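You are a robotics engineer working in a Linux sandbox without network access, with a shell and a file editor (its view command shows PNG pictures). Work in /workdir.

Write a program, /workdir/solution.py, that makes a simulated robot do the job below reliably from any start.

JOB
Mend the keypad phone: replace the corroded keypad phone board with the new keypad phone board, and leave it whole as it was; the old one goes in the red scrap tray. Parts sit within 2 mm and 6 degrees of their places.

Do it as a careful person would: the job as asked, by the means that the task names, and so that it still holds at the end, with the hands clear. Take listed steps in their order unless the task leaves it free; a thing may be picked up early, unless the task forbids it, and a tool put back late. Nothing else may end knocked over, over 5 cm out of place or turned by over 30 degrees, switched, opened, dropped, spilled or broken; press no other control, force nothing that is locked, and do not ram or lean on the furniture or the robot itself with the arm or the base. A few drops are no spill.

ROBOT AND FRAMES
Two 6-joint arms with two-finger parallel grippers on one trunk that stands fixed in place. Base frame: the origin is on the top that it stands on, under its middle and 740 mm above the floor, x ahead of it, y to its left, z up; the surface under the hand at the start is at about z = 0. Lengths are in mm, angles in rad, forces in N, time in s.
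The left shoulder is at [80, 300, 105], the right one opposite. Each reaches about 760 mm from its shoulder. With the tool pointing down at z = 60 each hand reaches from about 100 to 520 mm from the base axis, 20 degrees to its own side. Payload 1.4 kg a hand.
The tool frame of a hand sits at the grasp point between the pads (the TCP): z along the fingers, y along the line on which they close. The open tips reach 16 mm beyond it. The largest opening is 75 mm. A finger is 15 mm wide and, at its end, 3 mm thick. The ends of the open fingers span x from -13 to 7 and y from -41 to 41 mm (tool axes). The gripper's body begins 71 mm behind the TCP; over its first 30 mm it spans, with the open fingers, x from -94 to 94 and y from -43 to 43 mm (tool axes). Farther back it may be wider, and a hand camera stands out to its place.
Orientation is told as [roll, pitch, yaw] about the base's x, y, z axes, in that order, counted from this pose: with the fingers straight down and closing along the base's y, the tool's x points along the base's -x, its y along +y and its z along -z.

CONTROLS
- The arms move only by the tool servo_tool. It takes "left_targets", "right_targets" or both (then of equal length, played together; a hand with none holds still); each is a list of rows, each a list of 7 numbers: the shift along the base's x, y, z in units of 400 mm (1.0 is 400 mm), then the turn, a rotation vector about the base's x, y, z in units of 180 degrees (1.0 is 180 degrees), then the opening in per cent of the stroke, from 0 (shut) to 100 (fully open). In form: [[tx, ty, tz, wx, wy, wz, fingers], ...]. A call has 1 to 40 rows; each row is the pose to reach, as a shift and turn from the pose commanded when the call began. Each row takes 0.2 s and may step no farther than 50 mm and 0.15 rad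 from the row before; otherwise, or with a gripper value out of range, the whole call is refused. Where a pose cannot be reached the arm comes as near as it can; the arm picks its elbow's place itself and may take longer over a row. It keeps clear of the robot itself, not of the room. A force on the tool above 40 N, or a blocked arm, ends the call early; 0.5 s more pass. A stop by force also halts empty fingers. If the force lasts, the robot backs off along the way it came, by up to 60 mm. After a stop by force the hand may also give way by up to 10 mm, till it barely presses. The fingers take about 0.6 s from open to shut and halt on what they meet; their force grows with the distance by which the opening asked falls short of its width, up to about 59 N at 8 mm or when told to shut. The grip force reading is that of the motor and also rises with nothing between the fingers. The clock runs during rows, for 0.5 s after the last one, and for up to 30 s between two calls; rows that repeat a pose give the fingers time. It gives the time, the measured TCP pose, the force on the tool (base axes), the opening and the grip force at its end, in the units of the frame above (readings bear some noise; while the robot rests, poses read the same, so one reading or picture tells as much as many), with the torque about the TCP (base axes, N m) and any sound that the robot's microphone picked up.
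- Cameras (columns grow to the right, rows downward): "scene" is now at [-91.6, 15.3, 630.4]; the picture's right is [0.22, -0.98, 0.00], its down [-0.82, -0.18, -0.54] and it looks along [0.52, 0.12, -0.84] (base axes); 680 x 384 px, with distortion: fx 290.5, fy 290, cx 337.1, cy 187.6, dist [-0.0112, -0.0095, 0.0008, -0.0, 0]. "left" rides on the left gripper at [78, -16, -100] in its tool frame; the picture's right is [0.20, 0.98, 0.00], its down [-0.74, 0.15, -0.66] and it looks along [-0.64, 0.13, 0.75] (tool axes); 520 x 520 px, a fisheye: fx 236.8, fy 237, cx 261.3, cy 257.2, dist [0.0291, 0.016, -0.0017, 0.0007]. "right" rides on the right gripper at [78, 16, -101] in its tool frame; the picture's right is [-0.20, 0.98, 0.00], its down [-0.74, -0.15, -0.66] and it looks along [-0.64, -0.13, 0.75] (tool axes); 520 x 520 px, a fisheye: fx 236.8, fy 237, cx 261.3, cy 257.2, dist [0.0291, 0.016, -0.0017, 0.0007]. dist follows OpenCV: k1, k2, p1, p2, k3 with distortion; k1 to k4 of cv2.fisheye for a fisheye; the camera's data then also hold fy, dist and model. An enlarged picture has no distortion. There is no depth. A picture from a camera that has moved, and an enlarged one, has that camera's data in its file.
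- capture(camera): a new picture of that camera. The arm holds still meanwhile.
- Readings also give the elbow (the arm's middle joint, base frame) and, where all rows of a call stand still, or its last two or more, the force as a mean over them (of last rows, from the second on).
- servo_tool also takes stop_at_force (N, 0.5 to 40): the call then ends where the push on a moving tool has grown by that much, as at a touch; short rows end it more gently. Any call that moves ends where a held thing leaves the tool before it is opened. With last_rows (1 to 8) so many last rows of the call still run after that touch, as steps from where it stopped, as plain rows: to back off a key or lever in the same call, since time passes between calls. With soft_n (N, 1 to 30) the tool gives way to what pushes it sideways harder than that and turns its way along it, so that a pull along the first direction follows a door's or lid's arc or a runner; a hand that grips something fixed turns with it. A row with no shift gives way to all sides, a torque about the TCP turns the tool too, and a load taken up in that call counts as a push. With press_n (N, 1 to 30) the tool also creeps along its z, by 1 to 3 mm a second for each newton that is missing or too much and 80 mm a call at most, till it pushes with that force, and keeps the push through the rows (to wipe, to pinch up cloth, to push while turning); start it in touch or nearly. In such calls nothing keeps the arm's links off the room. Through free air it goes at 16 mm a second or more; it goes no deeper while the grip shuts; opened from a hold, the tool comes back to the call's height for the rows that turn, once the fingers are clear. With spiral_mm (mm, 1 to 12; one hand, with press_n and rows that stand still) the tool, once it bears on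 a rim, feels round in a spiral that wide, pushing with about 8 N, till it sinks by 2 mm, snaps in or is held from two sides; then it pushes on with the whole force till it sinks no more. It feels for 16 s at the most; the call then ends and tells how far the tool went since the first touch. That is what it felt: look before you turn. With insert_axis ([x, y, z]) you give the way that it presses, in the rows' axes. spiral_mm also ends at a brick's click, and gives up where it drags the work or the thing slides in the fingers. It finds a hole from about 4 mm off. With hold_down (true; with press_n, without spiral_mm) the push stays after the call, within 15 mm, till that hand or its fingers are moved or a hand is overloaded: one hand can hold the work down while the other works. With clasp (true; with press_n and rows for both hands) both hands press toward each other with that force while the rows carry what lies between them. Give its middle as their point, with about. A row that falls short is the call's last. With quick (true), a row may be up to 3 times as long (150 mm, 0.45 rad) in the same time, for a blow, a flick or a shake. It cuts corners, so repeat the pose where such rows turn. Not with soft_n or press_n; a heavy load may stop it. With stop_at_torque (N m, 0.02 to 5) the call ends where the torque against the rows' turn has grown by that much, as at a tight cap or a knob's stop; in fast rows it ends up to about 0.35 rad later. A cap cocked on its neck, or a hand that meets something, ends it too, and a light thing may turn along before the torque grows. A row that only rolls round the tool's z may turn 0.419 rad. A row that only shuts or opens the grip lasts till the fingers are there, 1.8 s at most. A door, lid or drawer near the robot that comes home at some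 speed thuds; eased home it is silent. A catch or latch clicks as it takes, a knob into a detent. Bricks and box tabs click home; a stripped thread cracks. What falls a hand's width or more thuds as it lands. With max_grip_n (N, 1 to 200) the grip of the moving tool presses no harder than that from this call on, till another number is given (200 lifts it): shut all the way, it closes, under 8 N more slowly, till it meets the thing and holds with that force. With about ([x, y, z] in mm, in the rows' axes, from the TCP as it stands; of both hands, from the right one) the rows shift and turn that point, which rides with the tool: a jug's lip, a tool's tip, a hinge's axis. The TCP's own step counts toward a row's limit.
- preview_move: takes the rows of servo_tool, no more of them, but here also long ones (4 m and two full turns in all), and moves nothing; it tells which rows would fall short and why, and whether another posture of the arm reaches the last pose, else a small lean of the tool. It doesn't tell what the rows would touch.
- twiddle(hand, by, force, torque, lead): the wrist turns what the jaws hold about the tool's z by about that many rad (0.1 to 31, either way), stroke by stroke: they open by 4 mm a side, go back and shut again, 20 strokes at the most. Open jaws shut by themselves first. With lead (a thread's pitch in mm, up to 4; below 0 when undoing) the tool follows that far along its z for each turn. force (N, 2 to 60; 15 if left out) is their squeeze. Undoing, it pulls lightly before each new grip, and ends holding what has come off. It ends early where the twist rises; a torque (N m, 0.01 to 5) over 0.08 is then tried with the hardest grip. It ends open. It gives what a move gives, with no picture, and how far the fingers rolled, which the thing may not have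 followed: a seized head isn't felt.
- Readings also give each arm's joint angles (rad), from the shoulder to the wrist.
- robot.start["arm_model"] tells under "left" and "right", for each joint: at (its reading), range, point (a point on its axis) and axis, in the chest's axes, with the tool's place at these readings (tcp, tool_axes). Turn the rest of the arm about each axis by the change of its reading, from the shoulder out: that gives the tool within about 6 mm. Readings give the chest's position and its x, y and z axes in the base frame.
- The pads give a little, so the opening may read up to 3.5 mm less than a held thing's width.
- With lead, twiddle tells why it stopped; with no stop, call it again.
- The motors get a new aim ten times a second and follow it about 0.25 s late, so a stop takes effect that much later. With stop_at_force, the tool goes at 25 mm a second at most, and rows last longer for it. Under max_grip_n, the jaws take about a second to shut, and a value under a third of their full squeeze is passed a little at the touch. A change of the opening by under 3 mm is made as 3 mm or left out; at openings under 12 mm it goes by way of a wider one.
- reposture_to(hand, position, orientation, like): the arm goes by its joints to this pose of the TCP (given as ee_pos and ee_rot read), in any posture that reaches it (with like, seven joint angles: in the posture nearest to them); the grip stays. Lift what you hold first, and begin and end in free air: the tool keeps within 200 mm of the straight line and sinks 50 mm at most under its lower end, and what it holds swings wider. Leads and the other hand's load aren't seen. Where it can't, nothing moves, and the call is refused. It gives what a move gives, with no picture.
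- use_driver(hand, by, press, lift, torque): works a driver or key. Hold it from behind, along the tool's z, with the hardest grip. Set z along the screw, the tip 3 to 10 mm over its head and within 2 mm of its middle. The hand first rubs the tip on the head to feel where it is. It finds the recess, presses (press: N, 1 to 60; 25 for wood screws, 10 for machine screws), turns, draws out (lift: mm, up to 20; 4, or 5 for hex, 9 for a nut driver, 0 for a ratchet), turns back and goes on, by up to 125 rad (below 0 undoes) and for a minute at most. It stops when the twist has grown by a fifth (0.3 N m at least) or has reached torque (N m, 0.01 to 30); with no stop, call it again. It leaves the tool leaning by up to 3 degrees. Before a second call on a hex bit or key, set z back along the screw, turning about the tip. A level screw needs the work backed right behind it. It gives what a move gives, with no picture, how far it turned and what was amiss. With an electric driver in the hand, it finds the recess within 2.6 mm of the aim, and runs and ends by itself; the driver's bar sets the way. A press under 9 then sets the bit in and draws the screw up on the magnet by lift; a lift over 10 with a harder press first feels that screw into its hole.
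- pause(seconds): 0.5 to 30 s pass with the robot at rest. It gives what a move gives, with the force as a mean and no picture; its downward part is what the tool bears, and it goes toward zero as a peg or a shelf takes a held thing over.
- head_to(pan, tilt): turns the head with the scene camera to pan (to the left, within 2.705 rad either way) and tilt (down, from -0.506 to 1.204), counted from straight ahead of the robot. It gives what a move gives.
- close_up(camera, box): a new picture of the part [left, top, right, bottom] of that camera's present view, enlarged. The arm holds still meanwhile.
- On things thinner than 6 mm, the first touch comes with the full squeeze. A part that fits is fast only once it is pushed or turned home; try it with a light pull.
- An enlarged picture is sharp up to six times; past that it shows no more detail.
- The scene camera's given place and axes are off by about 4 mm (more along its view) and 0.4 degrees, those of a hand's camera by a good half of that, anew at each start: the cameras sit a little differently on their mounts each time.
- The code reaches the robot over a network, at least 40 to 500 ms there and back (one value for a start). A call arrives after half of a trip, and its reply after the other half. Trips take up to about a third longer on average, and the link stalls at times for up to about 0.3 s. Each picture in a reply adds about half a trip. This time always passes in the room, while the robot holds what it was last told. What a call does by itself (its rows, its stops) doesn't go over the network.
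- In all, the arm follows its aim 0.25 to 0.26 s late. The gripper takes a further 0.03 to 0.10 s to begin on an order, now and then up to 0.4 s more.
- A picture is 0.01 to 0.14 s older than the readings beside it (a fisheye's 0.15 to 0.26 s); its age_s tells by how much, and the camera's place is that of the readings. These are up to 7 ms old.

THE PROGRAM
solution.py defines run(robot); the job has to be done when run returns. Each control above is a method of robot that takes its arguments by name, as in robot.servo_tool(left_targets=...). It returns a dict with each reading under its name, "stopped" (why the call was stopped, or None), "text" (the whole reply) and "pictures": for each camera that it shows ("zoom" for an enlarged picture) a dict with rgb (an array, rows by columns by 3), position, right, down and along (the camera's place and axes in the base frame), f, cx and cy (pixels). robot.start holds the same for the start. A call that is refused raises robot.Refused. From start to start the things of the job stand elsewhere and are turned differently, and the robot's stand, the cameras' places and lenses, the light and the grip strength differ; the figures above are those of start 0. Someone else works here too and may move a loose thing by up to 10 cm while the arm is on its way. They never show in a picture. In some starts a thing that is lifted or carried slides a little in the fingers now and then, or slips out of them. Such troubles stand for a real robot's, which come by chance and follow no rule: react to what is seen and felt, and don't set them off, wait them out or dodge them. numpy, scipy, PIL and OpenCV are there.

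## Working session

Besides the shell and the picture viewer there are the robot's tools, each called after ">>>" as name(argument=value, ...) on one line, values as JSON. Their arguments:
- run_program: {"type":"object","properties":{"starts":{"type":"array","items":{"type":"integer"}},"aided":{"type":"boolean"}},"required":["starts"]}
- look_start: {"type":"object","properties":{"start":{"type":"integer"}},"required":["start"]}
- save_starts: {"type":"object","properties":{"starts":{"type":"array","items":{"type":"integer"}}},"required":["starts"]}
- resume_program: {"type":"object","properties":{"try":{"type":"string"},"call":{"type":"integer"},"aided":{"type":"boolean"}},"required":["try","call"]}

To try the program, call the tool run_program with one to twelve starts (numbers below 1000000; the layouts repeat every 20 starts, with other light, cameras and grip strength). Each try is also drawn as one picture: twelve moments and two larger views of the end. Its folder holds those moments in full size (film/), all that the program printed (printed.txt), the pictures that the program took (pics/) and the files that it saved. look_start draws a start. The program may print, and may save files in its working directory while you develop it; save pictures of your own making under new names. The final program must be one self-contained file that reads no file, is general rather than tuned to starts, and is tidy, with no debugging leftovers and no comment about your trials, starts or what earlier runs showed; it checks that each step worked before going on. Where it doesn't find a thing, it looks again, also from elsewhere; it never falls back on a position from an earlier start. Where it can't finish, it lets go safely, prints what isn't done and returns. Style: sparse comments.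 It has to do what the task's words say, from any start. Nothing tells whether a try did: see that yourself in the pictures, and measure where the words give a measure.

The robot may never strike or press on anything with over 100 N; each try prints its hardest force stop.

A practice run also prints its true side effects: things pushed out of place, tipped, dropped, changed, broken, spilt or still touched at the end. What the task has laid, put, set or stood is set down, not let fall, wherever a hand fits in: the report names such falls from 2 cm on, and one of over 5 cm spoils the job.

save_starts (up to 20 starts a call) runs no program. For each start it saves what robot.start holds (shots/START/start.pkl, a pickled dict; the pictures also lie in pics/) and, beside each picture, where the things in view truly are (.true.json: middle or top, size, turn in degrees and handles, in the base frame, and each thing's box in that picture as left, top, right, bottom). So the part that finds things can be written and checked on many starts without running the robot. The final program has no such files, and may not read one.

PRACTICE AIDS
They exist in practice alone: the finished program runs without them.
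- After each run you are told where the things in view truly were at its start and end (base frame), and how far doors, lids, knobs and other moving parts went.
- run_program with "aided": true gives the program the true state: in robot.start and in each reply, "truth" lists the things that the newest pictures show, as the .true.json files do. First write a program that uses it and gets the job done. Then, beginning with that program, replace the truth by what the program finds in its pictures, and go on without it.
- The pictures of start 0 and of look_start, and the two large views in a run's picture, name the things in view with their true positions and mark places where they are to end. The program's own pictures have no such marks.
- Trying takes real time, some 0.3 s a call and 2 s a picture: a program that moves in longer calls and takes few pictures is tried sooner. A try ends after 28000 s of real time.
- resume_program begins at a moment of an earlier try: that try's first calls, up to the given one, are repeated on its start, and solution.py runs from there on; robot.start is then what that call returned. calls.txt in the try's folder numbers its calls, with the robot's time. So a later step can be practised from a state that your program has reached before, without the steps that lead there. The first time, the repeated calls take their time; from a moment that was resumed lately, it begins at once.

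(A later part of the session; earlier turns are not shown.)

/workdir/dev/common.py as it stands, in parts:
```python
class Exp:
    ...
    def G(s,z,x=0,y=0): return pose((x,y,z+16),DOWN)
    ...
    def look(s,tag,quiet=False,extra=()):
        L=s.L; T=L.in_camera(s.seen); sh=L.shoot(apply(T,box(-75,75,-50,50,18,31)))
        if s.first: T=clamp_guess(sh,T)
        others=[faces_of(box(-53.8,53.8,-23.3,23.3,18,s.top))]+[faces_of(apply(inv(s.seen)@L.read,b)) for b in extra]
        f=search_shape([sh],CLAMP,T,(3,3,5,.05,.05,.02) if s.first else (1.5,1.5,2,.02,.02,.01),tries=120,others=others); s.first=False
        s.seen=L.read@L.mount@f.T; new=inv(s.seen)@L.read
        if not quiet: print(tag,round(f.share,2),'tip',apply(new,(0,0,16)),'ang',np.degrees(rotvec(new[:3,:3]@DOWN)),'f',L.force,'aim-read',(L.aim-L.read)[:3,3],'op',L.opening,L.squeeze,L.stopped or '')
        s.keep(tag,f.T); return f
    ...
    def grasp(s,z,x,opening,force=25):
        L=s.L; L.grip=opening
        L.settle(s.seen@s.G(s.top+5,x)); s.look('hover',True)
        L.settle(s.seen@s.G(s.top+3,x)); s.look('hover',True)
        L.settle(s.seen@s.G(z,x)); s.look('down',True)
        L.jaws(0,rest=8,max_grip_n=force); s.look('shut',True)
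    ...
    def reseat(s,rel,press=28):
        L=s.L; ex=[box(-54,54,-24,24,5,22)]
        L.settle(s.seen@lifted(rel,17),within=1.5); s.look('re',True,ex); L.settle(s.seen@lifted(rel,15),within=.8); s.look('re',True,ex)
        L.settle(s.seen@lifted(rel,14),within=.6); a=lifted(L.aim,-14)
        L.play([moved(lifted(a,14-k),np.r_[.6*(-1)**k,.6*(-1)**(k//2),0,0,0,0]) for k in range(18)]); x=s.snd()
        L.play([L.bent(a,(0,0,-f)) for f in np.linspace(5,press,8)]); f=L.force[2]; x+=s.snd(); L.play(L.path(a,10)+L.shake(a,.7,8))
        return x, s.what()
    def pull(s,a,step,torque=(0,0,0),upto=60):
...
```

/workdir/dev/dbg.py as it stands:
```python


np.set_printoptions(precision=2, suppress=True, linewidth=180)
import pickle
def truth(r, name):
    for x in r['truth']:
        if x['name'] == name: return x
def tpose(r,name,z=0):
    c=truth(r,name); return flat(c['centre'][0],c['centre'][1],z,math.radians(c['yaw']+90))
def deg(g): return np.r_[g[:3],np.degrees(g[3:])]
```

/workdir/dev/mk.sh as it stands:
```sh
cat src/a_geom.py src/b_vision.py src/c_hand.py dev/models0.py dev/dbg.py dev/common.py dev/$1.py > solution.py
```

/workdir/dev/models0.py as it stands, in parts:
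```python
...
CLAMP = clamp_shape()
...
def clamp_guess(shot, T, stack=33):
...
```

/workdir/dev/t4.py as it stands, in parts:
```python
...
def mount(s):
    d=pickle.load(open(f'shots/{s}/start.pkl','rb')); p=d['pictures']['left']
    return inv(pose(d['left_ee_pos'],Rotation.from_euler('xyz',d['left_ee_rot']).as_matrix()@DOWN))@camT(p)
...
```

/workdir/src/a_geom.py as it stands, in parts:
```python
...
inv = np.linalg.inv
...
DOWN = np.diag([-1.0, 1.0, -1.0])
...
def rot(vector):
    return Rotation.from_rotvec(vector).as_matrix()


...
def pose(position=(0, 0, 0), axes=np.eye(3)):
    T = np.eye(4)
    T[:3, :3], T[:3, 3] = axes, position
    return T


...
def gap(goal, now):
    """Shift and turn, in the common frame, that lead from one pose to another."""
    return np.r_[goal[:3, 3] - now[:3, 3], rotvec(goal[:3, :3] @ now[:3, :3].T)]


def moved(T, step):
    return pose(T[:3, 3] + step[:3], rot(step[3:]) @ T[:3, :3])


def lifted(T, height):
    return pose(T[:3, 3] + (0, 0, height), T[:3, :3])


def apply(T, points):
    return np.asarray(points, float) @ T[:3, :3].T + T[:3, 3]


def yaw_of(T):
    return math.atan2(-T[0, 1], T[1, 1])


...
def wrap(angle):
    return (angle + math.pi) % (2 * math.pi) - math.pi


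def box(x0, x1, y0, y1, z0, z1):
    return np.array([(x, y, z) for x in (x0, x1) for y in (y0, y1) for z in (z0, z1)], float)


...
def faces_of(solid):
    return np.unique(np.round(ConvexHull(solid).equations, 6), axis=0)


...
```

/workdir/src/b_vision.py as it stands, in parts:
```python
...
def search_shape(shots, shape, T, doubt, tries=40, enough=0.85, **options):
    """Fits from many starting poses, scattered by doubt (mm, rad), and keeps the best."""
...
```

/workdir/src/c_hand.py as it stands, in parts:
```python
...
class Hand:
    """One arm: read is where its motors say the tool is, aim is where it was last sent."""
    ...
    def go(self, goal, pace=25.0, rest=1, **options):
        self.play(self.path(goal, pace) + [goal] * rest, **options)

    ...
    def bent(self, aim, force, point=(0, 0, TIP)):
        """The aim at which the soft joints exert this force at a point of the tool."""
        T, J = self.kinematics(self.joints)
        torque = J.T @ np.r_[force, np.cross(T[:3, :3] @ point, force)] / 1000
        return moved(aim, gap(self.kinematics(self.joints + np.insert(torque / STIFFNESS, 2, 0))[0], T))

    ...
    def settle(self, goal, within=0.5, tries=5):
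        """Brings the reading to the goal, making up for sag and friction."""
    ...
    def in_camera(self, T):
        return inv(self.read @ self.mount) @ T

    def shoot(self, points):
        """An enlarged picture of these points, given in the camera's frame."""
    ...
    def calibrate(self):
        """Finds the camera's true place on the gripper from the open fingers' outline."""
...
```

>>> run_program(starts=[15,1,4,7], aided=true)

```text
start 15: the program ran to its end; ended at 324 s after 128 calls; force stops 0; side effects: keypad base is still touched; keypad frame is still touched; keypad back is still touched; picture: runs/017_start15/film.png
truly, at the start (base frame, mm): phone clamp middle [363.0, 74.0, 18.0], turned -37.0 degrees; new keypad phone board middle [334.0, 214.0, 15.0], turned -91.0 degrees; blue front shell middle [363.0, 74.0, 22.0], turned -37.0 degrees; black middle frame middle [363.0, 74.0, 26.0], turned -37.0 degrees; blue battery cover middle [363.0, 74.0, 31.0], turned -37.0 degrees; red scrap tray inside top [326.0, -226.0, 8.0], turned -91.0 degrees; red scrap tray middle [326.0, -226.0, 14.0], turned -91.0 degrees; water damage lesson board middle [351.0, 44.0, 7.0], turned -91.0 degrees; leaflet middle [635.0, 50.0, 133.0], turned -90.0 degrees
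truly, at the end (base frame, mm): phone clamp middle [363.0, 74.0, 17.0], turned -37.0 degrees; new keypad phone board middle [334.0, 214.0, 15.0], turned -91.0 degrees; blue front shell middle [363.0, 74.0, 22.0], turned -38.0 degrees; black middle frame middle [363.0, 74.0, 26.0], turned -38.0 degrees; blue battery cover middle [363.0, 74.0, 31.0], turned -38.0 degrees; red scrap tray inside top [326.0, -226.0, 8.0], turned -91.0 degrees; water damage lesson board middle [351.0, 44.0, 7.0], turned -91.0 degrees; leaflet middle [635.0, 50.0, 133.0], turned -90.0 degrees; red scrap tray middle [326.0, -226.0, 14.0], turned -91.0 degrees
hold [-0.4  0.4 10.7] [-13. -26. -57. -10.   3.  -2.] 
[(45, 'S', ' mi26 bat31'), (45, 'F', ' mi26 bat31'), (45, 'S', ' mi26 bat31'), (15, 'S', ' mi26 bat31'), (15, 'F', ' mi26 bat31'), (15, 'S', ' mi26 bat31')] [('heard', 'pop')] ([('heard', 'snap')], ' cl17 fro22  mi26 bat31')

start 1: the program ran to its end; ended at 323 s after 131 calls; force stops 0; side effects: keypad base is still touched; keypad frame is still touched; keypad back is still touched; picture: runs/017_start1/film.png
truly, at the start (base frame, mm): phone clamp middle [315.0, 36.0, 18.0], turned -67.0 degrees; new keypad phone board middle [345.0, 270.0, 15.0], turned -90.0 degrees; blue front shell middle [315.0, 36.0, 22.0], turned -67.0 degrees; black middle frame middle [315.0, 36.0, 26.0], turned -67.0 degrees; blue battery cover middle [315.0, 36.0, 31.0], turned -67.0 degrees; red scrap tray inside top [345.0, -170.0, 8.0], turned -90.0 degrees; red scrap tray middle [345.0, -170.0, 14.0], turned -90.0 degrees; water damage lesson board middle [365.0, 100.0, 7.0], turned -90.0 degrees; leaflet middle [636.0, 91.0, 133.0], turned -90.0 degrees
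truly, at the end (base frame, mm): phone clamp middle [316.0, 37.0, 17.0], turned -68.0 degrees; new keypad phone board middle [345.0, 270.0, 15.0], turned -90.0 degrees; blue front shell middle [316.0, 37.0, 22.0], turned -68.0 degrees; black middle frame middle [316.0, 37.0, 26.0], turned -68.0 degrees; blue battery cover middle [316.0, 37.0, 31.0], turned -68.0 degrees; red scrap tray inside top [345.0, -170.0, 8.0], turned -90.0 degrees; water damage lesson board middle [365.0, 100.0, 7.0], turned -90.0 degrees; red scrap tray middle [345.0, -170.0, 14.0], turned -90.0 degrees; leaflet middle [636.0, 91.0, 133.0], turned -90.0 degrees
hold [ 0.2 -0.1 11.8] [-22. -27. -49. -10.   6.  -2.] 
[(45, 'S', ' mi26 bat31'), (45, 'F', ' mi26 bat31'), (45, 'S', ' mi26 bat31'), (15, 'S', ' mi26 bat31'), (15, 'S', ' mi26 bat31'), (15, 'F', ' mi26 bat31')] [('heard', 'pop')] ([('heard', 'snap')], ' cl17 fro22  mi26 bat31')

start 4: the program ran to its end; ended at 209 s after 100 calls; force stops 0; side effects: keypad base is still touched; keypad frame is still touched; keypad back is still touched; picture: runs/017_start4/film.png
truly, at the start (base frame, mm): phone clamp middle [331.0, 88.0, 18.0], turned -55.0 degrees; new keypad phone board middle [340.0, 300.0, 15.0], turned -90.0 degrees; blue front shell middle [331.0, 88.0, 22.0], turned -55.0 degrees; black middle frame middle [331.0, 88.0, 26.0], turned -55.0 degrees; blue battery cover middle [331.0, 88.0, 31.0], turned -55.0 degrees; red scrap tray inside top [343.0, -140.0, 8.0], turned -90.0 degrees; water damage lesson board middle [361.0, 130.0, 7.0], turned -90.0 degrees; red scrap tray middle [343.0, -140.0, 14.0], turned -90.0 degrees; leaflet middle [642.0, 174.0, 133.0], turned -90.0 degrees
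truly, at the end (base frame, mm): phone clamp middle [331.0, 88.0, 17.0], turned -55.0 degrees; new keypad phone board middle [340.0, 300.0, 15.0], turned -90.0 degrees; blue front shell middle [331.0, 88.0, 22.0], turned -55.0 degrees; black middle frame middle [331.0, 88.0, 26.0], turned -55.0 degrees; blue battery cover middle [331.0, 88.0, 31.0], turned -55.0 degrees; red scrap tray inside top [343.0, -140.0, 8.0], turned -90.0 degrees; water damage lesson board middle [361.0, 130.0, 7.0], turned -90.0 degrees; red scrap tray middle [343.0, -140.0, 14.0], turned -90.0 degrees; leaflet middle [642.0, 174.0, 133.0], turned -90.0 degrees
hold [-0.2  0.  11.8] [-16. -29. -55. -11.   4.  -2.] 
[(45, 'S', ' mi26 bat31'), (45, 'F', ' mi26 bat31'), (45, 'F', ' mi26 bat31'), (15, 'S', ' mi26 bat31'), (15, 'S', ' mi26 bat31'), (15, 'S', ' mi26 bat31')] [('heard', 'pop')] ([('heard', 'snap')], ' cl17 fro22  mi26 bat31')

start 7: the program ran to its end; ended at 289 s after 112 calls; force stops 0; side effects: keypad base is still touched; keypad frame is still touched; keypad back is still touched; picture: runs/017_start7/film.png
truly, at the start (base frame, mm): phone clamp middle [367.0, 154.0, 18.0], turned -132.0 degrees; new keypad phone board middle [329.0, 299.0, 15.0], turned -89.0 degrees; blue front shell middle [367.0, 154.0, 22.0], turned -132.0 degrees; black middle frame middle [367.0, 154.0, 26.0], turned -132.0 degrees; blue battery cover middle [367.0, 154.0, 31.0], turned -132.0 degrees; red scrap tray inside top [337.0, -141.0, 8.0], turned -89.0 degrees; red scrap tray middle [337.0, -141.0, 14.0], turned -89.0 degrees; water damage lesson board middle [352.0, 130.0, 7.0], turned -89.0 degrees; leaflet middle [635.0, 150.0, 133.0], turned -90.0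 degrees
truly, at the end (base frame, mm): phone clamp middle [367.0, 154.0, 17.0], turned -132.0 degrees; new keypad phone board middle [329.0, 299.0, 15.0], turned -89.0 degrees; blue front shell middle [367.0, 154.0, 22.0], turned -132.0 degrees; black middle frame middle [367.0, 154.0, 26.0], turned -133.0 degrees; blue battery cover middle [367.0, 154.0, 31.0], turned -133.0 degrees; red scrap tray inside top [337.0, -141.0, 8.0], turned -89.0 degrees; water damage lesson board middle [352.0, 130.0, 7.0], turned -89.0 degrees; red scrap tray middle [337.0, -141.0, 14.0], turned -89.0 degrees; leaflet middle [635.0, 150.0, 133.0], turned -90.0 degrees
hold [-1.   0.2 11.8] [-33. -55. -85. -17.   9.   0.] 
[(45, 'F', ' mi26 bat31'), (45, 'F', ' mi26 bat31'), (45, 'S', ' mi26 bat31'), (15, 'S', ' mi26 bat31'), (15, 'S', ' mi26 bat31'), (15, 'F', ' mi26 bat31')] [('heard', 'pop')] ([('heard', 'snap')], ' cl17 fro22  mi26 bat31')
```

```bash
cd /workdir && cat >> dev/common.py <<'E'
    def rlook(s,first=False):
        R=s.R; T=R.in_camera(s.C); sh=R.shoot(apply(T,box(-75,75,-50,50,18,31)))
        if first: T=clamp_guess(sh,T)
        f=search_shape([sh],CLAMP,T,(3,3,5,.05,.05,.02),tries=120,others=[faces_of(box(-53.8,53.8,-23.3,23.3,18,s.top))])
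        s.C=R.read@R.mount@f.T; s.log.append(dict(tag='R',pic=R.picture,T=f.T))
        return apply(inv(s.C)@R.read,(0,0,16))
    def wedge(s,H=5,press=10,tilt=45,X=-4,mix=.3):
        R=s.R=Hand(s.robot,'right'); f=R.calibrate(); s.C=tpose(s.robot.start,'phone clamp')
        def P(y,z):
            C=s.C; p=apply(C,(X,y,z)); az=math.atan2(p[1]+300,p[0]-60)-math.pi/2
            A=C[:3,:3]@rot((0,0,mix*wrap(az-yaw_of(C))))@rot((math.radians(tilt),0,0))@DOWN
            return pose(p-A[:,2]*16,A)
        R.go(lifted(R.aim,20)); R.go(P(-50,90)); s.rlook(True)
        R.settle(P(-42,45),within=2); s.rlook(); R.grip=0
        R.settle(P(-35,26),within=1); s.rlook()
        R.settle(P(-32,21),within=1); p0=s.rlook(); s.Ra=R.aim.copy()
        a=moved(R.aim,gap(P(-26,19),R.read)); ey=s.C[:3,1]; ez=s.C[:3,2]
        b=R.bent(R.aim,-2*ez); c=R.bent(a,H*ey-2*ez); d=R.bent(a,H*ey-press*ez)
        R.go(b,pace=4); p1=s.rlook(); R.go(c,pace=4); p2=s.rlook(); R.go(d,pace=8,rest=0); p3=s.rlook()
        print('wedge',p0,p1,p2,p3,s.C[:3,:3].T@R.force,(R.stopped or '')[:20])
        R.shoot(apply(R.in_camera(s.C),box(-15,15,-35,-15,18,33))); s.log.append(dict(tag='Rd',pic=R.picture,T=R.in_camera(s.C)))
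E
cat > dev/e8.py <<'E'
def run(robot):
    E=Exp(robot); L=E.L
    E.wedge()
    L.go(E.seen@E.G(70)); E.look('first',True)
    E.grasp(24,18,53,55); rel=inv(E.seen)@L.read; o=[]
    for k in range(4):
        p=E.pull(L.aim.copy(),3); r=E.reseat(rel); o.append((p[1],'F' if 'fro22' in p[3] else 'S',r[1][-11:]))
    print(o,E.rlook())
E
sh dev/mk.sh e8
```

```text
(no output)
```

>>> run_program(starts=[15,1,4,7], aided=true)

```text
start 15: the program ran to its end; ended at 243 s after 116 calls; force stops 0; side effects: keypad base is still touched; keypad frame is still touched; keypad back is still touched; keypad front is still touched; picture: runs/018_start15/film.png
truly, at the start (base frame, mm): phone clamp middle [363.0, 74.0, 18.0], turned -37.0 degrees; new keypad phone board middle [334.0, 214.0, 15.0], turned -91.0 degrees; blue front shell middle [363.0, 74.0, 22.0], turned -37.0 degrees; black middle frame middle [363.0, 74.0, 26.0], turned -37.0 degrees; blue battery cover middle [363.0, 74.0, 31.0], turned -37.0 degrees; red scrap tray inside top [326.0, -226.0, 8.0], turned -91.0 degrees; red scrap tray middle [326.0, -226.0, 14.0], turned -91.0 degrees; water damage lesson board middle [351.0, 44.0, 7.0], turned -91.0 degrees; leaflet middle [635.0, 50.0, 133.0], turned -90.0 degrees
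truly, at the end (base frame, mm): phone clamp middle [361.0, 75.0, 17.0], turned -38.0 degrees; new keypad phone board middle [334.0, 215.0, 15.0], turned -91.0 degrees; blue front shell middle [360.0, 75.0, 35.0], turned -38.0 degrees; black middle frame middle [360.0, 75.0, 39.0], turned -38.0 degrees; blue battery cover middle [360.0, 76.0, 44.0], turned -38.0 degrees; red scrap tray inside top [326.0, -225.0, 8.0], turned -91.0 degrees; water damage lesson board middle [350.0, 45.0, 7.0], turned -91.0 degrees; leaflet middle [635.0, 50.0, 133.0], turned -90.0 degrees; red scrap tray middle [326.0, -225.0, 14.0], turned -91.0 degrees
wedge [ -3.67 -32.39  20.75] [ -5.29 -32.46  19.23] [ -6.54 -25.64  19.35] [ -6.57 -25.64  19.31] [ 3.25 -5.01  9.6 ] 
[(-8.1, 'F', ' mi26 bat31'), (-14.8, 'S', ' mi37 bat42'), (-1.1, 'S', ' mi38 bat43'), (-1.2, 'S', ' mi39 bat44')] [ -9.56 -17.37  17.91]

start 1: the program ran to its end; ended at 256 s after 131 calls; force stops 0; side effects: keypad base is still touched; keypad front is still touched; keypad frame is still touched; keypad back is still touched; picture: runs/018_start1/film.png
truly, at the start (base frame, mm): phone clamp middle [315.0, 36.0, 18.0], turned -67.0 degrees; new keypad phone board middle [345.0, 270.0, 15.0], turned -90.0 degrees; blue front shell middle [315.0, 36.0, 22.0], turned -67.0 degrees; black middle frame middle [315.0, 36.0, 26.0], turned -67.0 degrees; blue battery cover middle [315.0, 36.0, 31.0], turned -67.0 degrees; red scrap tray inside top [345.0, -170.0, 8.0], turned -90.0 degrees; red scrap tray middle [345.0, -170.0, 14.0], turned -90.0 degrees; water damage lesson board middle [365.0, 100.0, 7.0], turned -90.0 degrees; leaflet middle [636.0, 91.0, 133.0], turned -90.0 degrees
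truly, at the end (base frame, mm): phone clamp middle [314.0, 40.0, 17.0], turned -67.0 degrees; new keypad phone board middle [345.0, 271.0, 15.0], turned -90.0 degrees; blue front shell middle [314.0, 40.0, 22.0], turned -67.0 degrees; black middle frame middle [314.0, 40.0, 27.0], turned -67.0 degrees; blue battery cover middle [314.0, 40.0, 33.0], turned -67.0 degrees; red scrap tray inside top [344.0, -169.0, 8.0], turned -90.0 degrees; water damage lesson board middle [364.0, 102.0, 7.0], turned -90.0 degrees; red scrap tray middle [344.0, -169.0, 14.0], turned -90.0 degrees; leaflet middle [636.0, 91.0, 133.0], turned -90.0 degrees
wedge [ -3.2  -31.89  21.54] [ -3.75 -32.98  19.88] [ -6.95 -25.1   19.82] [ -6.92 -25.13  19.74] [-2.24 -4.96  8.38] 
[(-10.5, 'F', ' mi26 bat31'), (-16.0, 'S', ' mi26 bat31'), (-10.8, 'S', ' mi26 bat31'), (-10.3, 'F', ' mi27 bat33')] [ -6.85 -25.2   19.62]

start 4: the program ran to its end; ended at 298 s after 137 calls; force stops 0; side effects: keypad base is still touched; keypad front is still touched; keypad frame is still touched; keypad back is still touched; picture: runs/018_start4/film.png
truly, at the start (base frame, mm): phone clamp middle [331.0, 88.0, 18.0], turned -55.0 degrees; new keypad phone board middle [340.0, 300.0, 15.0], turned -90.0 degrees; blue front shell middle [331.0, 88.0, 22.0], turned -55.0 degrees; black middle frame middle [331.0, 88.0, 26.0], turned -55.0 degrees; blue battery cover middle [331.0, 88.0, 31.0], turned -55.0 degrees; red scrap tray inside top [343.0, -140.0, 8.0], turned -90.0 degrees; water damage lesson board middle [361.0, 130.0, 7.0], turned -90.0 degrees; red scrap tray middle [343.0, -140.0, 14.0], turned -90.0 degrees; leaflet middle [642.0, 174.0, 133.0], turned -90.0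 degrees
truly, at the end (base frame, mm): phone clamp middle [330.0, 90.0, 17.0], turned -55.0 degrees; new keypad phone board middle [340.0, 301.0, 15.0], turned -90.0 degrees; blue front shell middle [328.0, 90.0, 35.0], turned -56.0 degrees; black middle frame middle [329.0, 91.0, 39.0], turned -56.0 degrees; blue battery cover middle [330.0, 92.0, 44.0], turned -56.0 degrees; red scrap tray inside top [343.0, -139.0, 8.0], turned -90.0 degrees; water damage lesson board middle [361.0, 131.0, 7.0], turned -90.0 degrees; red scrap tray middle [343.0, -139.0, 14.0], turned -90.0 degrees; leaflet middle [642.0, 174.0, 133.0], turned -90.0 degrees
wedge [ -4.29 -32.38  21.21] [ -3.87 -33.68  19.73] [ -6.09 -25.45  19.82] [ -6.08 -25.39  19.7 ] [ 1.65 -7.1  10.35] 
[(-9.0, 'F', ' mi26 bat31'), (-13.1, 'S', ' mi38 bat43'), (0.2, 'S', ' mi37 bat42'), (-2.0, 'S', ' mi39 bat44')] [-11.97 -13.52  19.55]

start 7: the program ran to its end; ended at 302 s after 132 calls; force stops 0; side effects: keypad base is still touched; keypad frame is still touched; keypad back is still touched; picture: runs/018_start7/film.png
truly, at the start (base frame, mm): phone clamp middle [367.0, 154.0, 18.0], turned -132.0 degrees; new keypad phone board middle [329.0, 299.0, 15.0], turned -89.0 degrees; blue front shell middle [367.0, 154.0, 22.0], turned -132.0 degrees; black middle frame middle [367.0, 154.0, 26.0], turned -132.0 degrees; blue battery cover middle [367.0, 154.0, 31.0], turned -132.0 degrees; red scrap tray inside top [337.0, -141.0, 8.0], turned -89.0 degrees; red scrap tray middle [337.0, -141.0, 14.0], turned -89.0 degrees; water damage lesson board middle [352.0, 130.0, 7.0], turned -89.0 degrees; leaflet middle [635.0, 150.0, 133.0], turned -90.0 degrees
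truly, at the end (base frame, mm): phone clamp middle [368.0, 155.0, 17.0], turned -132.0 degrees; new keypad phone board middle [329.0, 300.0, 15.0], turned -89.0 degrees; blue front shell middle [368.0, 155.0, 22.0], turned -132.0 degrees; black middle frame middle [368.0, 155.0, 26.0], turned -132.0 degrees; blue battery cover middle [368.0, 155.0, 31.0], turned -132.0 degrees; red scrap tray inside top [338.0, -140.0, 8.0], turned -89.0 degrees; water damage lesson board middle [353.0, 130.0, 7.0], turned -89.0 degrees; leaflet middle [635.0, 150.0, 133.0], turned -90.0 degrees; red scrap tray middle [338.0, -140.0, 14.0], turned -89.0 degrees
wedge [ -3.96 -32.28  20.41] [ -3.82 -33.58  18.96] [ -1.74 -23.43  19.04] [ -1.65 -23.49  18.92] [ 0.02 -1.23  6.72] 
[(-14.8, 'S', ' mi26 bat31'), (-16.0, 'S', ' mi26 bat31'), (-15.6, 'S', ' mi26 bat31'), (-15.3, 'F', ' mi26 bat31')] [  0.74 -23.75  19.14]
```

```bash
cd /workdir; ls; ls src dev runs; cat dev/mk.sh; cat src/a_geom.py
```

```text
dev
pics
runs
shots
solution.py
src
start0
dev:
ba.py
ba1.pkl
base.py
common.py
dbg.py
e1.py
e2.py
e3.py
e4.py
e5.py
e6.py
e7.py
e8.py
e9.py
fing.pkl
fing2.pkl
geo.py
good8.pkl
hand0.py
kin.py
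lib.py
mk.sh
models0.py
mont.py
show.py
t1.py
t10.py
t11.py
t2.py
t3.py
t4.py
t5.py
t6.py
t7.py
t8.py
t9.py

runs:
002_start3
003_start0
004_start0
005_start9
006_start9
007_start9
008_start0
008_start16
008_start3
008_start4
008_start9
009_start0
010_start0
011_start0
011_start3
012_start0
012_start3
012_start5
012_start9
013_start0
013_start8
014_start0
014_start15
014_start3
014_start5
015_start1
015_start15
015_start2
015_start35
015_start4
015_start6
015_start7
015_start8
016_start1
016_start15
016_start4
016_start8
017_start1
017_start15
017_start4
017_start7
018_start1
018_start15
018_start4
018_start7

src:
a_geom.py
b_vision.py
c_hand.py
cat src/a_geom.py src/b_vision.py src/c_hand.py dev/models0.py dev/dbg.py dev/common.py dev/$1.py > solution.py
import math

import cv2
import numpy as np
from scipy.optimize import least_squares
from scipy.spatial import ConvexHull
from scipy.spatial.transform import Rotation

inv = np.linalg.inv
norm = np.linalg.norm
DOWN = np.diag([-1.0, 1.0, -1.0])


class Trouble(Exception):
    """A step can't be completed."""


# ---------------------------------------------------------------- geometry

def rot(vector):
    return Rotation.from_rotvec(vector).as_matrix()


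def rotvec(matrix):
    return Rotation.from_matrix(matrix[:3, :3]).as_rotvec()


def pose(position=(0, 0, 0), axes=np.eye(3)):
    T = np.eye(4)
    T[:3, :3], T[:3, 3] = axes, position
    return T


def flat(x, y, z, yaw=0.0):
    return pose((x, y, z), rot((0, 0, yaw)))


def twist(x):
    return pose(x[:3], rot(x[3:]))


def gap(goal, now):
    """Shift and turn, in the common frame, that lead from one pose to another."""
    return np.r_[goal[:3, 3] - now[:3, 3], rotvec(goal[:3, :3] @ now[:3, :3].T)]


def moved(T, step):
    return pose(T[:3, 3] + step[:3], rot(step[3:]) @ T[:3, :3])


def lifted(T, height):
    return pose(T[:3, 3] + (0, 0, height), T[:3, :3])


def apply(T, points):
    return np.asarray(points, float) @ T[:3, :3].T + T[:3, 3]


def yaw_of(T):
    return math.atan2(-T[0, 1], T[1, 1])


def tilt_of(T):
    return math.degrees(math.acos(min(1.0, T[2, 2])))


def wrap(angle):
    return (angle + math.pi) % (2 * math.pi) - math.pi


def box(x0, x1, y0, y1, z0, z1):
    return np.array([(x, y, z) for x in (x0, x1) for y in (y0, y1) for z in (z0, z1)], float)


def rectangle(x0, x1, y0, y1, z, corner=0.0):
    c = corner
    return [((x, y0 + c, z), (x, y1 - c, z)) for x in (x0, x1)] + \
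           [((x0 + c, y, z), (x1 - c, y, z)) for y in (y0, y1)]


def circle(x, y, z, radius, sides=12):
    p = [(x + radius * math.cos(a), y + radius * math.sin(a), z)
         for a in np.linspace(0, 2 * math.pi, sides + 1)]
    return list(zip(p, p[1:]))


def faces_of(solid):
    return np.unique(np.round(ConvexHull(solid).equations, 6), axis=0)


def hidden(points, eye, solids, skin=0.12):
    """Which points lie behind one of the convex solids (given by their faces)."""
    out = np.zeros(len(points), bool)
    for faces in solids:
        depth = points @ faces[:, :3].T + faces[:, 3] + skin
        slope = (eye - points) @ faces[:, :3].T
        slope[slope == 0] = 1e-12
        t = -depth / slope
        enter = np.where(slope < 0, t, 0).max(1).clip(0, None)
        out |= enter < np.where(slope > 0, t, 1).min(1).clip(None, 1)
    return out


class Shape:
    """Sample points on a thing's visible edges, and the solids that may hide them."""

    def __init__(self, edges, solids=(), spacing=1.5):
        points, along = [], []
        for a, b in edges:
            a, b = np.array(a, float), np.array(b, float)
            n = max(1, int(norm(b - a) / spacing))
            points += [a + (b - a) * (k + 1) / (n + 1) for k in range(n)]
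            along += [(b - a) / norm(b - a)] * n
        self.points, self.along = np.array(points), np.array(along)
        self.solids = list(solids)
        self.faces = [faces_of(s) for s in solids]
```

```bash
cd /workdir; cat src/b_vision.py
```

```text
# ---------------------------------------------------------------- pictures

class Shot:
    """An enlarged picture: a pinhole view along the camera's own axes."""

    def __init__(self, picture):
        self.rgb = cv2.GaussianBlur(picture['rgb'].astype(np.float32), (0, 0), 0.7)
        self.f = float(picture['f'])
        self.centre = np.array([picture['cx'], picture['cy']], float) - 0.4
        self.size = np.array(self.rgb.shape[1::-1])
        self.blocked = np.zeros(self.rgb.shape[:2], np.uint8)
        fine = self.rgb[::3, 2:] - self.rgb[::3, :-2]
        self.grain = max(0.6, float(np.median(norm(fine, axis=2))))

    def project(self, points):
        return self.f * points[..., :2] / np.maximum(points[..., 2:], 1.0) + self.centre

    def block(self, solid, margin=1.0):
        """Marks what a convex solid, given in the camera's frame, covers."""
        outline = cv2.convexHull(self.project(solid).clip(-5000, 5000).round().astype(np.int32))
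        width = max(1, round(2 * margin * self.f / solid[:, 2].mean()))
        cv2.fillConvexPoly(self.blocked, outline, 1)
        cv2.polylines(self.blocked, [outline], True, 1, width)

    def sees(self, uv):
        inside = ((uv > 3) & (uv < self.size - 4)).all(-1)
        cell = uv.clip(0, self.size - 1).astype(int)
        return inside & (self.blocked[cell[..., 1], cell[..., 0]] == 0)

    def colours(self, uv):
        uv = uv.astype(np.float32)
        return cv2.remap(self.rgb, uv[..., 0], uv[..., 1], cv2.INTER_LINEAR,
                         borderMode=cv2.BORDER_REPLICATE)

    def edges_near(self, points, along, reach):
        """For each model point the colour steps along its normal, within reach (mm)."""
        uv = self.project(points)
        tangent = self.project(points + 0.1 * along) - uv
        tangent /= norm(tangent, axis=1, keepdims=True) + 1e-9
        normal = tangent[:, ::-1] * (-1, 1)
        width = max(3.0, reach * self.f / np.median(points[:, 2]))
        s = np.arange(-math.ceil(width) - 1, math.ceil(width) + 1.1, 0.5)
        line = uv[:, None] + s[:, None] * normal[:, None]
        profile = sum(self.colours(line + k * tangent[:, None]) for k in (-2, -1, 0, 1, 2)) / 5
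        step = norm(profile[:, 3:] - profile[:, :-3], axis=2)
        before, here, after = step[:, :-2], step[:, 1:-1], step[:, 2:]
        offset = s[2:-3] + 0.25 + 0.25 * (before - after) / np.minimum(before - 2 * here + after, -1e-6)
        peak = (here > before) & (here >= after) & (here > 1.5 * self.grain + 1.0)
        strength = peak * here / (here + 4 * self.grain + 4) * (here / (step.max(1)[:, None] + 1e-6)) ** 0.7
        best = np.argsort(-strength, axis=1)[:, :5]
        return uv, normal, np.take_along_axis(offset, best, 1), np.take_along_axis(strength, best, 1)


class Fit:
    """A pose in the camera's frame, and the share of the edges in view that confirm it."""

    def __init__(self, T, share, count, spread):
        self.T, self.share, self.count, self.spread = T, share, count, spread


def fit_shape(shots, shape, T, reach=2.0, slack=(10, 10, 10, 0.2, 0.2, 0.2), others=()):
    """Refines a shape's pose on the pictures' edges; slack is its freedom in its own axes."""
    start, slack = T, np.array(slack, float)
    share, count, normal_matrix = 0.0, 0, np.diag(slack ** -2)
    for width in (reach, reach / 2, 0.6) if reach > 1.5 else (reach, 0.6):
        seen = ~hidden(shape.points, inv(T)[:3, 3], shape.faces + list(others))
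        found = []
        for shot in shots:
            index = np.flatnonzero(seen & shot.sees(shot.project(apply(T, shape.points))))
            if len(index):
                points = shape.points[index]
                found.append((shot, points, *shot.edges_near(
                    apply(T, points), shape.along[index] @ T[:3, :3].T, width)))
        if not found:
            break
        for sigma in np.geomspace(0.7 * width, max(0.12, 0.15 * width), 7):
            J, r, w, good = [], [], [], []
            for shot, points, uv, normal, offset, strength in found:
                q = apply(T, points)
                scale = shot.f / q[:, 2]
                miss = (((shot.project(q) - uv) * normal).sum(1)[:, None] - offset) / scale[:, None]
                blur = np.maximum(sigma, 0.7 / scale)[:, None]
                score = strength * np.exp(-0.5 * (miss / blur) ** 2)
                pick = np.arange(len(q)), score.argmax(1)
                pull = np.c_[normal, -(normal * q[:, :2]).sum(1) / q[:, 2]] @ T[:3, :3]
                J.append(np.c_[pull, np.cross(points, pull)])
                r.append(miss[pick])
                w.append(score[pick] / (score[pick] + 0.15) / blur[:, 0] ** 2)
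                good.append((score[pick] > 0.05) & (abs(miss[pick]) < np.maximum(0.25, 1.0 / scale)))
            J, r, w, good = np.vstack(J), np.hstack(r), np.hstack(w), np.hstack(good)
            away = inv(start) @ T
            normal_matrix = (J.T * w) @ J + np.diag(slack ** -2)
            gradient = (J.T * w) @ r + np.r_[away[:3, 3], rotvec(away)] / slack ** 2
            T = T @ twist(-np.linalg.solve(normal_matrix, gradient))
            share, count = good.mean(), int(good.sum())
    return Fit(T, share, count, np.sqrt(np.diag(inv(normal_matrix))))



def search_shape(shots, shape, T, doubt, tries=40, enough=0.85, **options):
    """Fits from many starting poses, scattered by doubt (mm, rad), and keeps the best."""
    random, best, centre = np.random.default_rng(0), None, T
    for k in range(tries):
        start = centre @ twist(random.normal(size=6) * doubt * min(1.0, k / 4))
        fit = fit_shape(shots, shape, start, 3.0 if k % 3 else 1.6, **options)
        fit = fit_shape(shots, shape, fit.T, 1.2, **options)
        if best is None or fit.count > best.count:
            best = fit
        if k >= 7 and best.share >= enough:
            break
        centre = best.T if k % 2 else T
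    return best
```

```bash
cd /workdir; cat src/c_hand.py
```

```text
# ---------------------------------------------------------------- the arm

TIP = 16.0
STIFFNESS = np.array([80, 80, 80, 10, 10, 10.0])


def camera_pose(picture):
    u, _, vt = np.linalg.svd(np.c_[picture['right'], picture['down'], picture['along']])
    return pose(picture['position'], u @ vt)


def finger_outline(opening):
    edges = []
    for side in (-1, 1):
        for a, b in (((4.5, 0, 14.34), (-4.5, 0, 14.34)), ((-6.83, 0, 12.84), (-18.08, 0, 0.34)),
                     ((5.46, 3.01, 12.84), (5.65, 5.09, 0.34)), ((5.46, 0.2, 14.34), (5.46, 2.2, 14.34))):
            edges.append([(x, side * (opening / 2 - 0.22 + y), z) for x, y, z in (a, b)])
    return Shape(edges, spacing=0.5)


def finger_solids(opening):
    corners = np.array([(x, y, 14.4) for x in (5.5, -5.5) for y in (-0.2, 2.8)] +
                       [(x, y, -40) for x in (8, -55) for y in (-0.2, 20)])
    return [(corners + (0, opening / 2, 0)) * (1, side, 1) for side in (-1, 1)]


class Hand:
    """One arm: read is where its motors say the tool is, aim is where it was last sent."""

    def __init__(self, robot, side):
        self.robot, self.side = robot, side
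        self.note(robot.start)
        self.aim, self.grip = self.read.copy(), 75.0
        self.sag = np.zeros(6)
        self.model = robot.start['arm_model'][side]
        picture = robot.start['pictures'][side]
        self.mount = inv(self.read) @ camera_pose(picture)
        self.lens = (np.array([[picture['f'], 0, picture['cx']], [0, picture['fy'], picture['cy']], [0, 0, 1]]),
                     np.array(picture['dist'], float))

    def note(self, reply):
        def value(name):
            return reply.get(f'{self.side}_{name}')
        self.read = pose(value('ee_pos'), Rotation.from_euler('xyz', value('ee_rot')).as_matrix() @ DOWN)
        self.opening, self.squeeze = value('opening'), value('gripper_force')
        self.force = np.array(value('mean force') or value('wrist_force'))
        self.moment, self.reply = np.array(value('moment')), reply
        self.joints, self.stopped = value('joint angles'), reply.get('stopped')

    def play(self, poses, grips=None, **options):
        grips = grips or [self.grip] * len(poses)
        for first in range(0, len(poses), 40):
            part = list(zip(poses, grips))[first:first + 40]
            rows = [[*map(float, gap(T, self.aim) / np.repeat([400, math.pi], 3)),
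                     float(np.clip(grip / 0.75, 0, 100))] for T, grip in part]
            self.note(self.robot.servo_tool(**{self.side + '_targets': rows}, **options))
            self.aim, self.grip = part[-1]
            if self.stopped:
                self.aim = self.read.copy()
                break

    def path(self, goal, pace=25.0, start=None):
        start = self.aim if start is None else start
        step = gap(goal, start)
        n = max(1, math.ceil(norm(step[:3]) / pace), math.ceil(norm(step[3:]) / 0.1))
        return [moved(start, step * (k + 1) / n) for k in range(n)]

    def go(self, goal, pace=25.0, rest=1, **options):
        self.play(self.path(goal, pace) + [goal] * rest, **options)

    def jaws(self, opening, rest=3, **options):
        self.play([self.aim] * rest, [opening] * rest, **options)

    def kinematics(self, joints):
        """The tool's pose (but for a fixed offset) and the Jacobian at these joint angles."""
        T, hinges = pose((0, 0, 105)), []
        for axis, point, at, now in zip(*(self.model[k] for k in ('axis', 'point', 'at')), joints):
            if norm(axis) > 0:
                axis = np.array(axis) / norm(axis)
                hinges.append((T[:3, :3] @ axis, apply(T, point)))
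                R = rot(axis * (now - at))
                T = T @ pose(point - R @ point, R)
        T = T @ pose(self.model['tcp'], np.transpose(self.model['tool_axes']))
        return T, np.array([np.r_[np.cross(axis, T[:3, 3] - point), axis] for axis, point in hinges]).T

    def bent(self, aim, force, point=(0, 0, TIP)):
        """The aim at which the soft joints exert this force at a point of the tool."""
        T, J = self.kinematics(self.joints)
        torque = J.T @ np.r_[force, np.cross(T[:3, :3] @ point, force)] / 1000
        return moved(aim, gap(self.kinematics(self.joints + np.insert(torque / STIFFNESS, 2, 0))[0], T))

    def shake(self, goal, size=1.0, n=14):
        """A fading swing of all joints, which takes the friction out of where they stop."""
        swing = self.kinematics(self.joints)[1] @ np.array([7, 8, 8, 10, 10, 10]) * 1e-3 * size
        return [moved(goal, swing * (1 - k / n) * (-1) ** k) for k in range(n)] + [goal]

    def settle(self, goal, within=0.5, tries=5):
        """Brings the reading to the goal, making up for sag and friction."""
        sag = self.sag
        for k in range(tries):
            aim = moved(goal, sag)
            self.play(self.path(aim)[:-1] + self.shake(aim))
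            miss = gap(goal, self.read)
            sag = self.sag = sag + miss * (0.9 if k == 0 else 0.5)
            if max(abs(miss) * (1, 1, 1, 80, 80, 80)) < within:
                break
        return k + 1, miss

    def in_camera(self, T):
        return inv(self.read @ self.mount) @ T

    def shoot(self, points):
        """An enlarged picture of these points, given in the camera's frame."""
        uv = points[:, :2] / points[:, 2:]
        middle, half = (uv.max(0) + uv.min(0)) / 2, np.ptp(uv, axis=0).max() / 2

        def excess(b):
            c = cv2.fisheye.undistortPoints(np.array([[b[:2], b[2:], b[[0, 3]], b[[2, 1]]]]), *self.lens)[0]
            return np.r_[c.min(0) - middle + half, c.max(0) - middle - half]

        at = cv2.fisheye.distortPoints(middle[None, None], *self.lens)[0, 0]
        window = least_squares(excess, np.r_[at - 10, at + 10]).x.clip(0, 519)
        self.picture = self.robot.close_up(camera=self.side, box=window.tolist())['pictures']['zoom']
        shot = Shot(self.picture)
        for finger in finger_solids(self.opening):
            shot.block(apply(inv(self.mount), finger))
        return shot

    def calibrate(self):
        """Finds the camera's true place on the gripper from the open fingers' outline."""
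        shot = self.shoot(apply(inv(self.mount), box(-12, 12, -48, 48, -4, 18)))
        shot.blocked[:] = 0
        fit = search_shape([shot], finger_outline(self.opening), inv(self.mount), (3, 2, 3, 0, 0, 0),
                           tries=80, enough=0.93, slack=(5, 5, 5, 0.002, 0.002, 0.002))
        if fit.share > 0.85:
            self.mount = inv(fit.T)
        return fit
```

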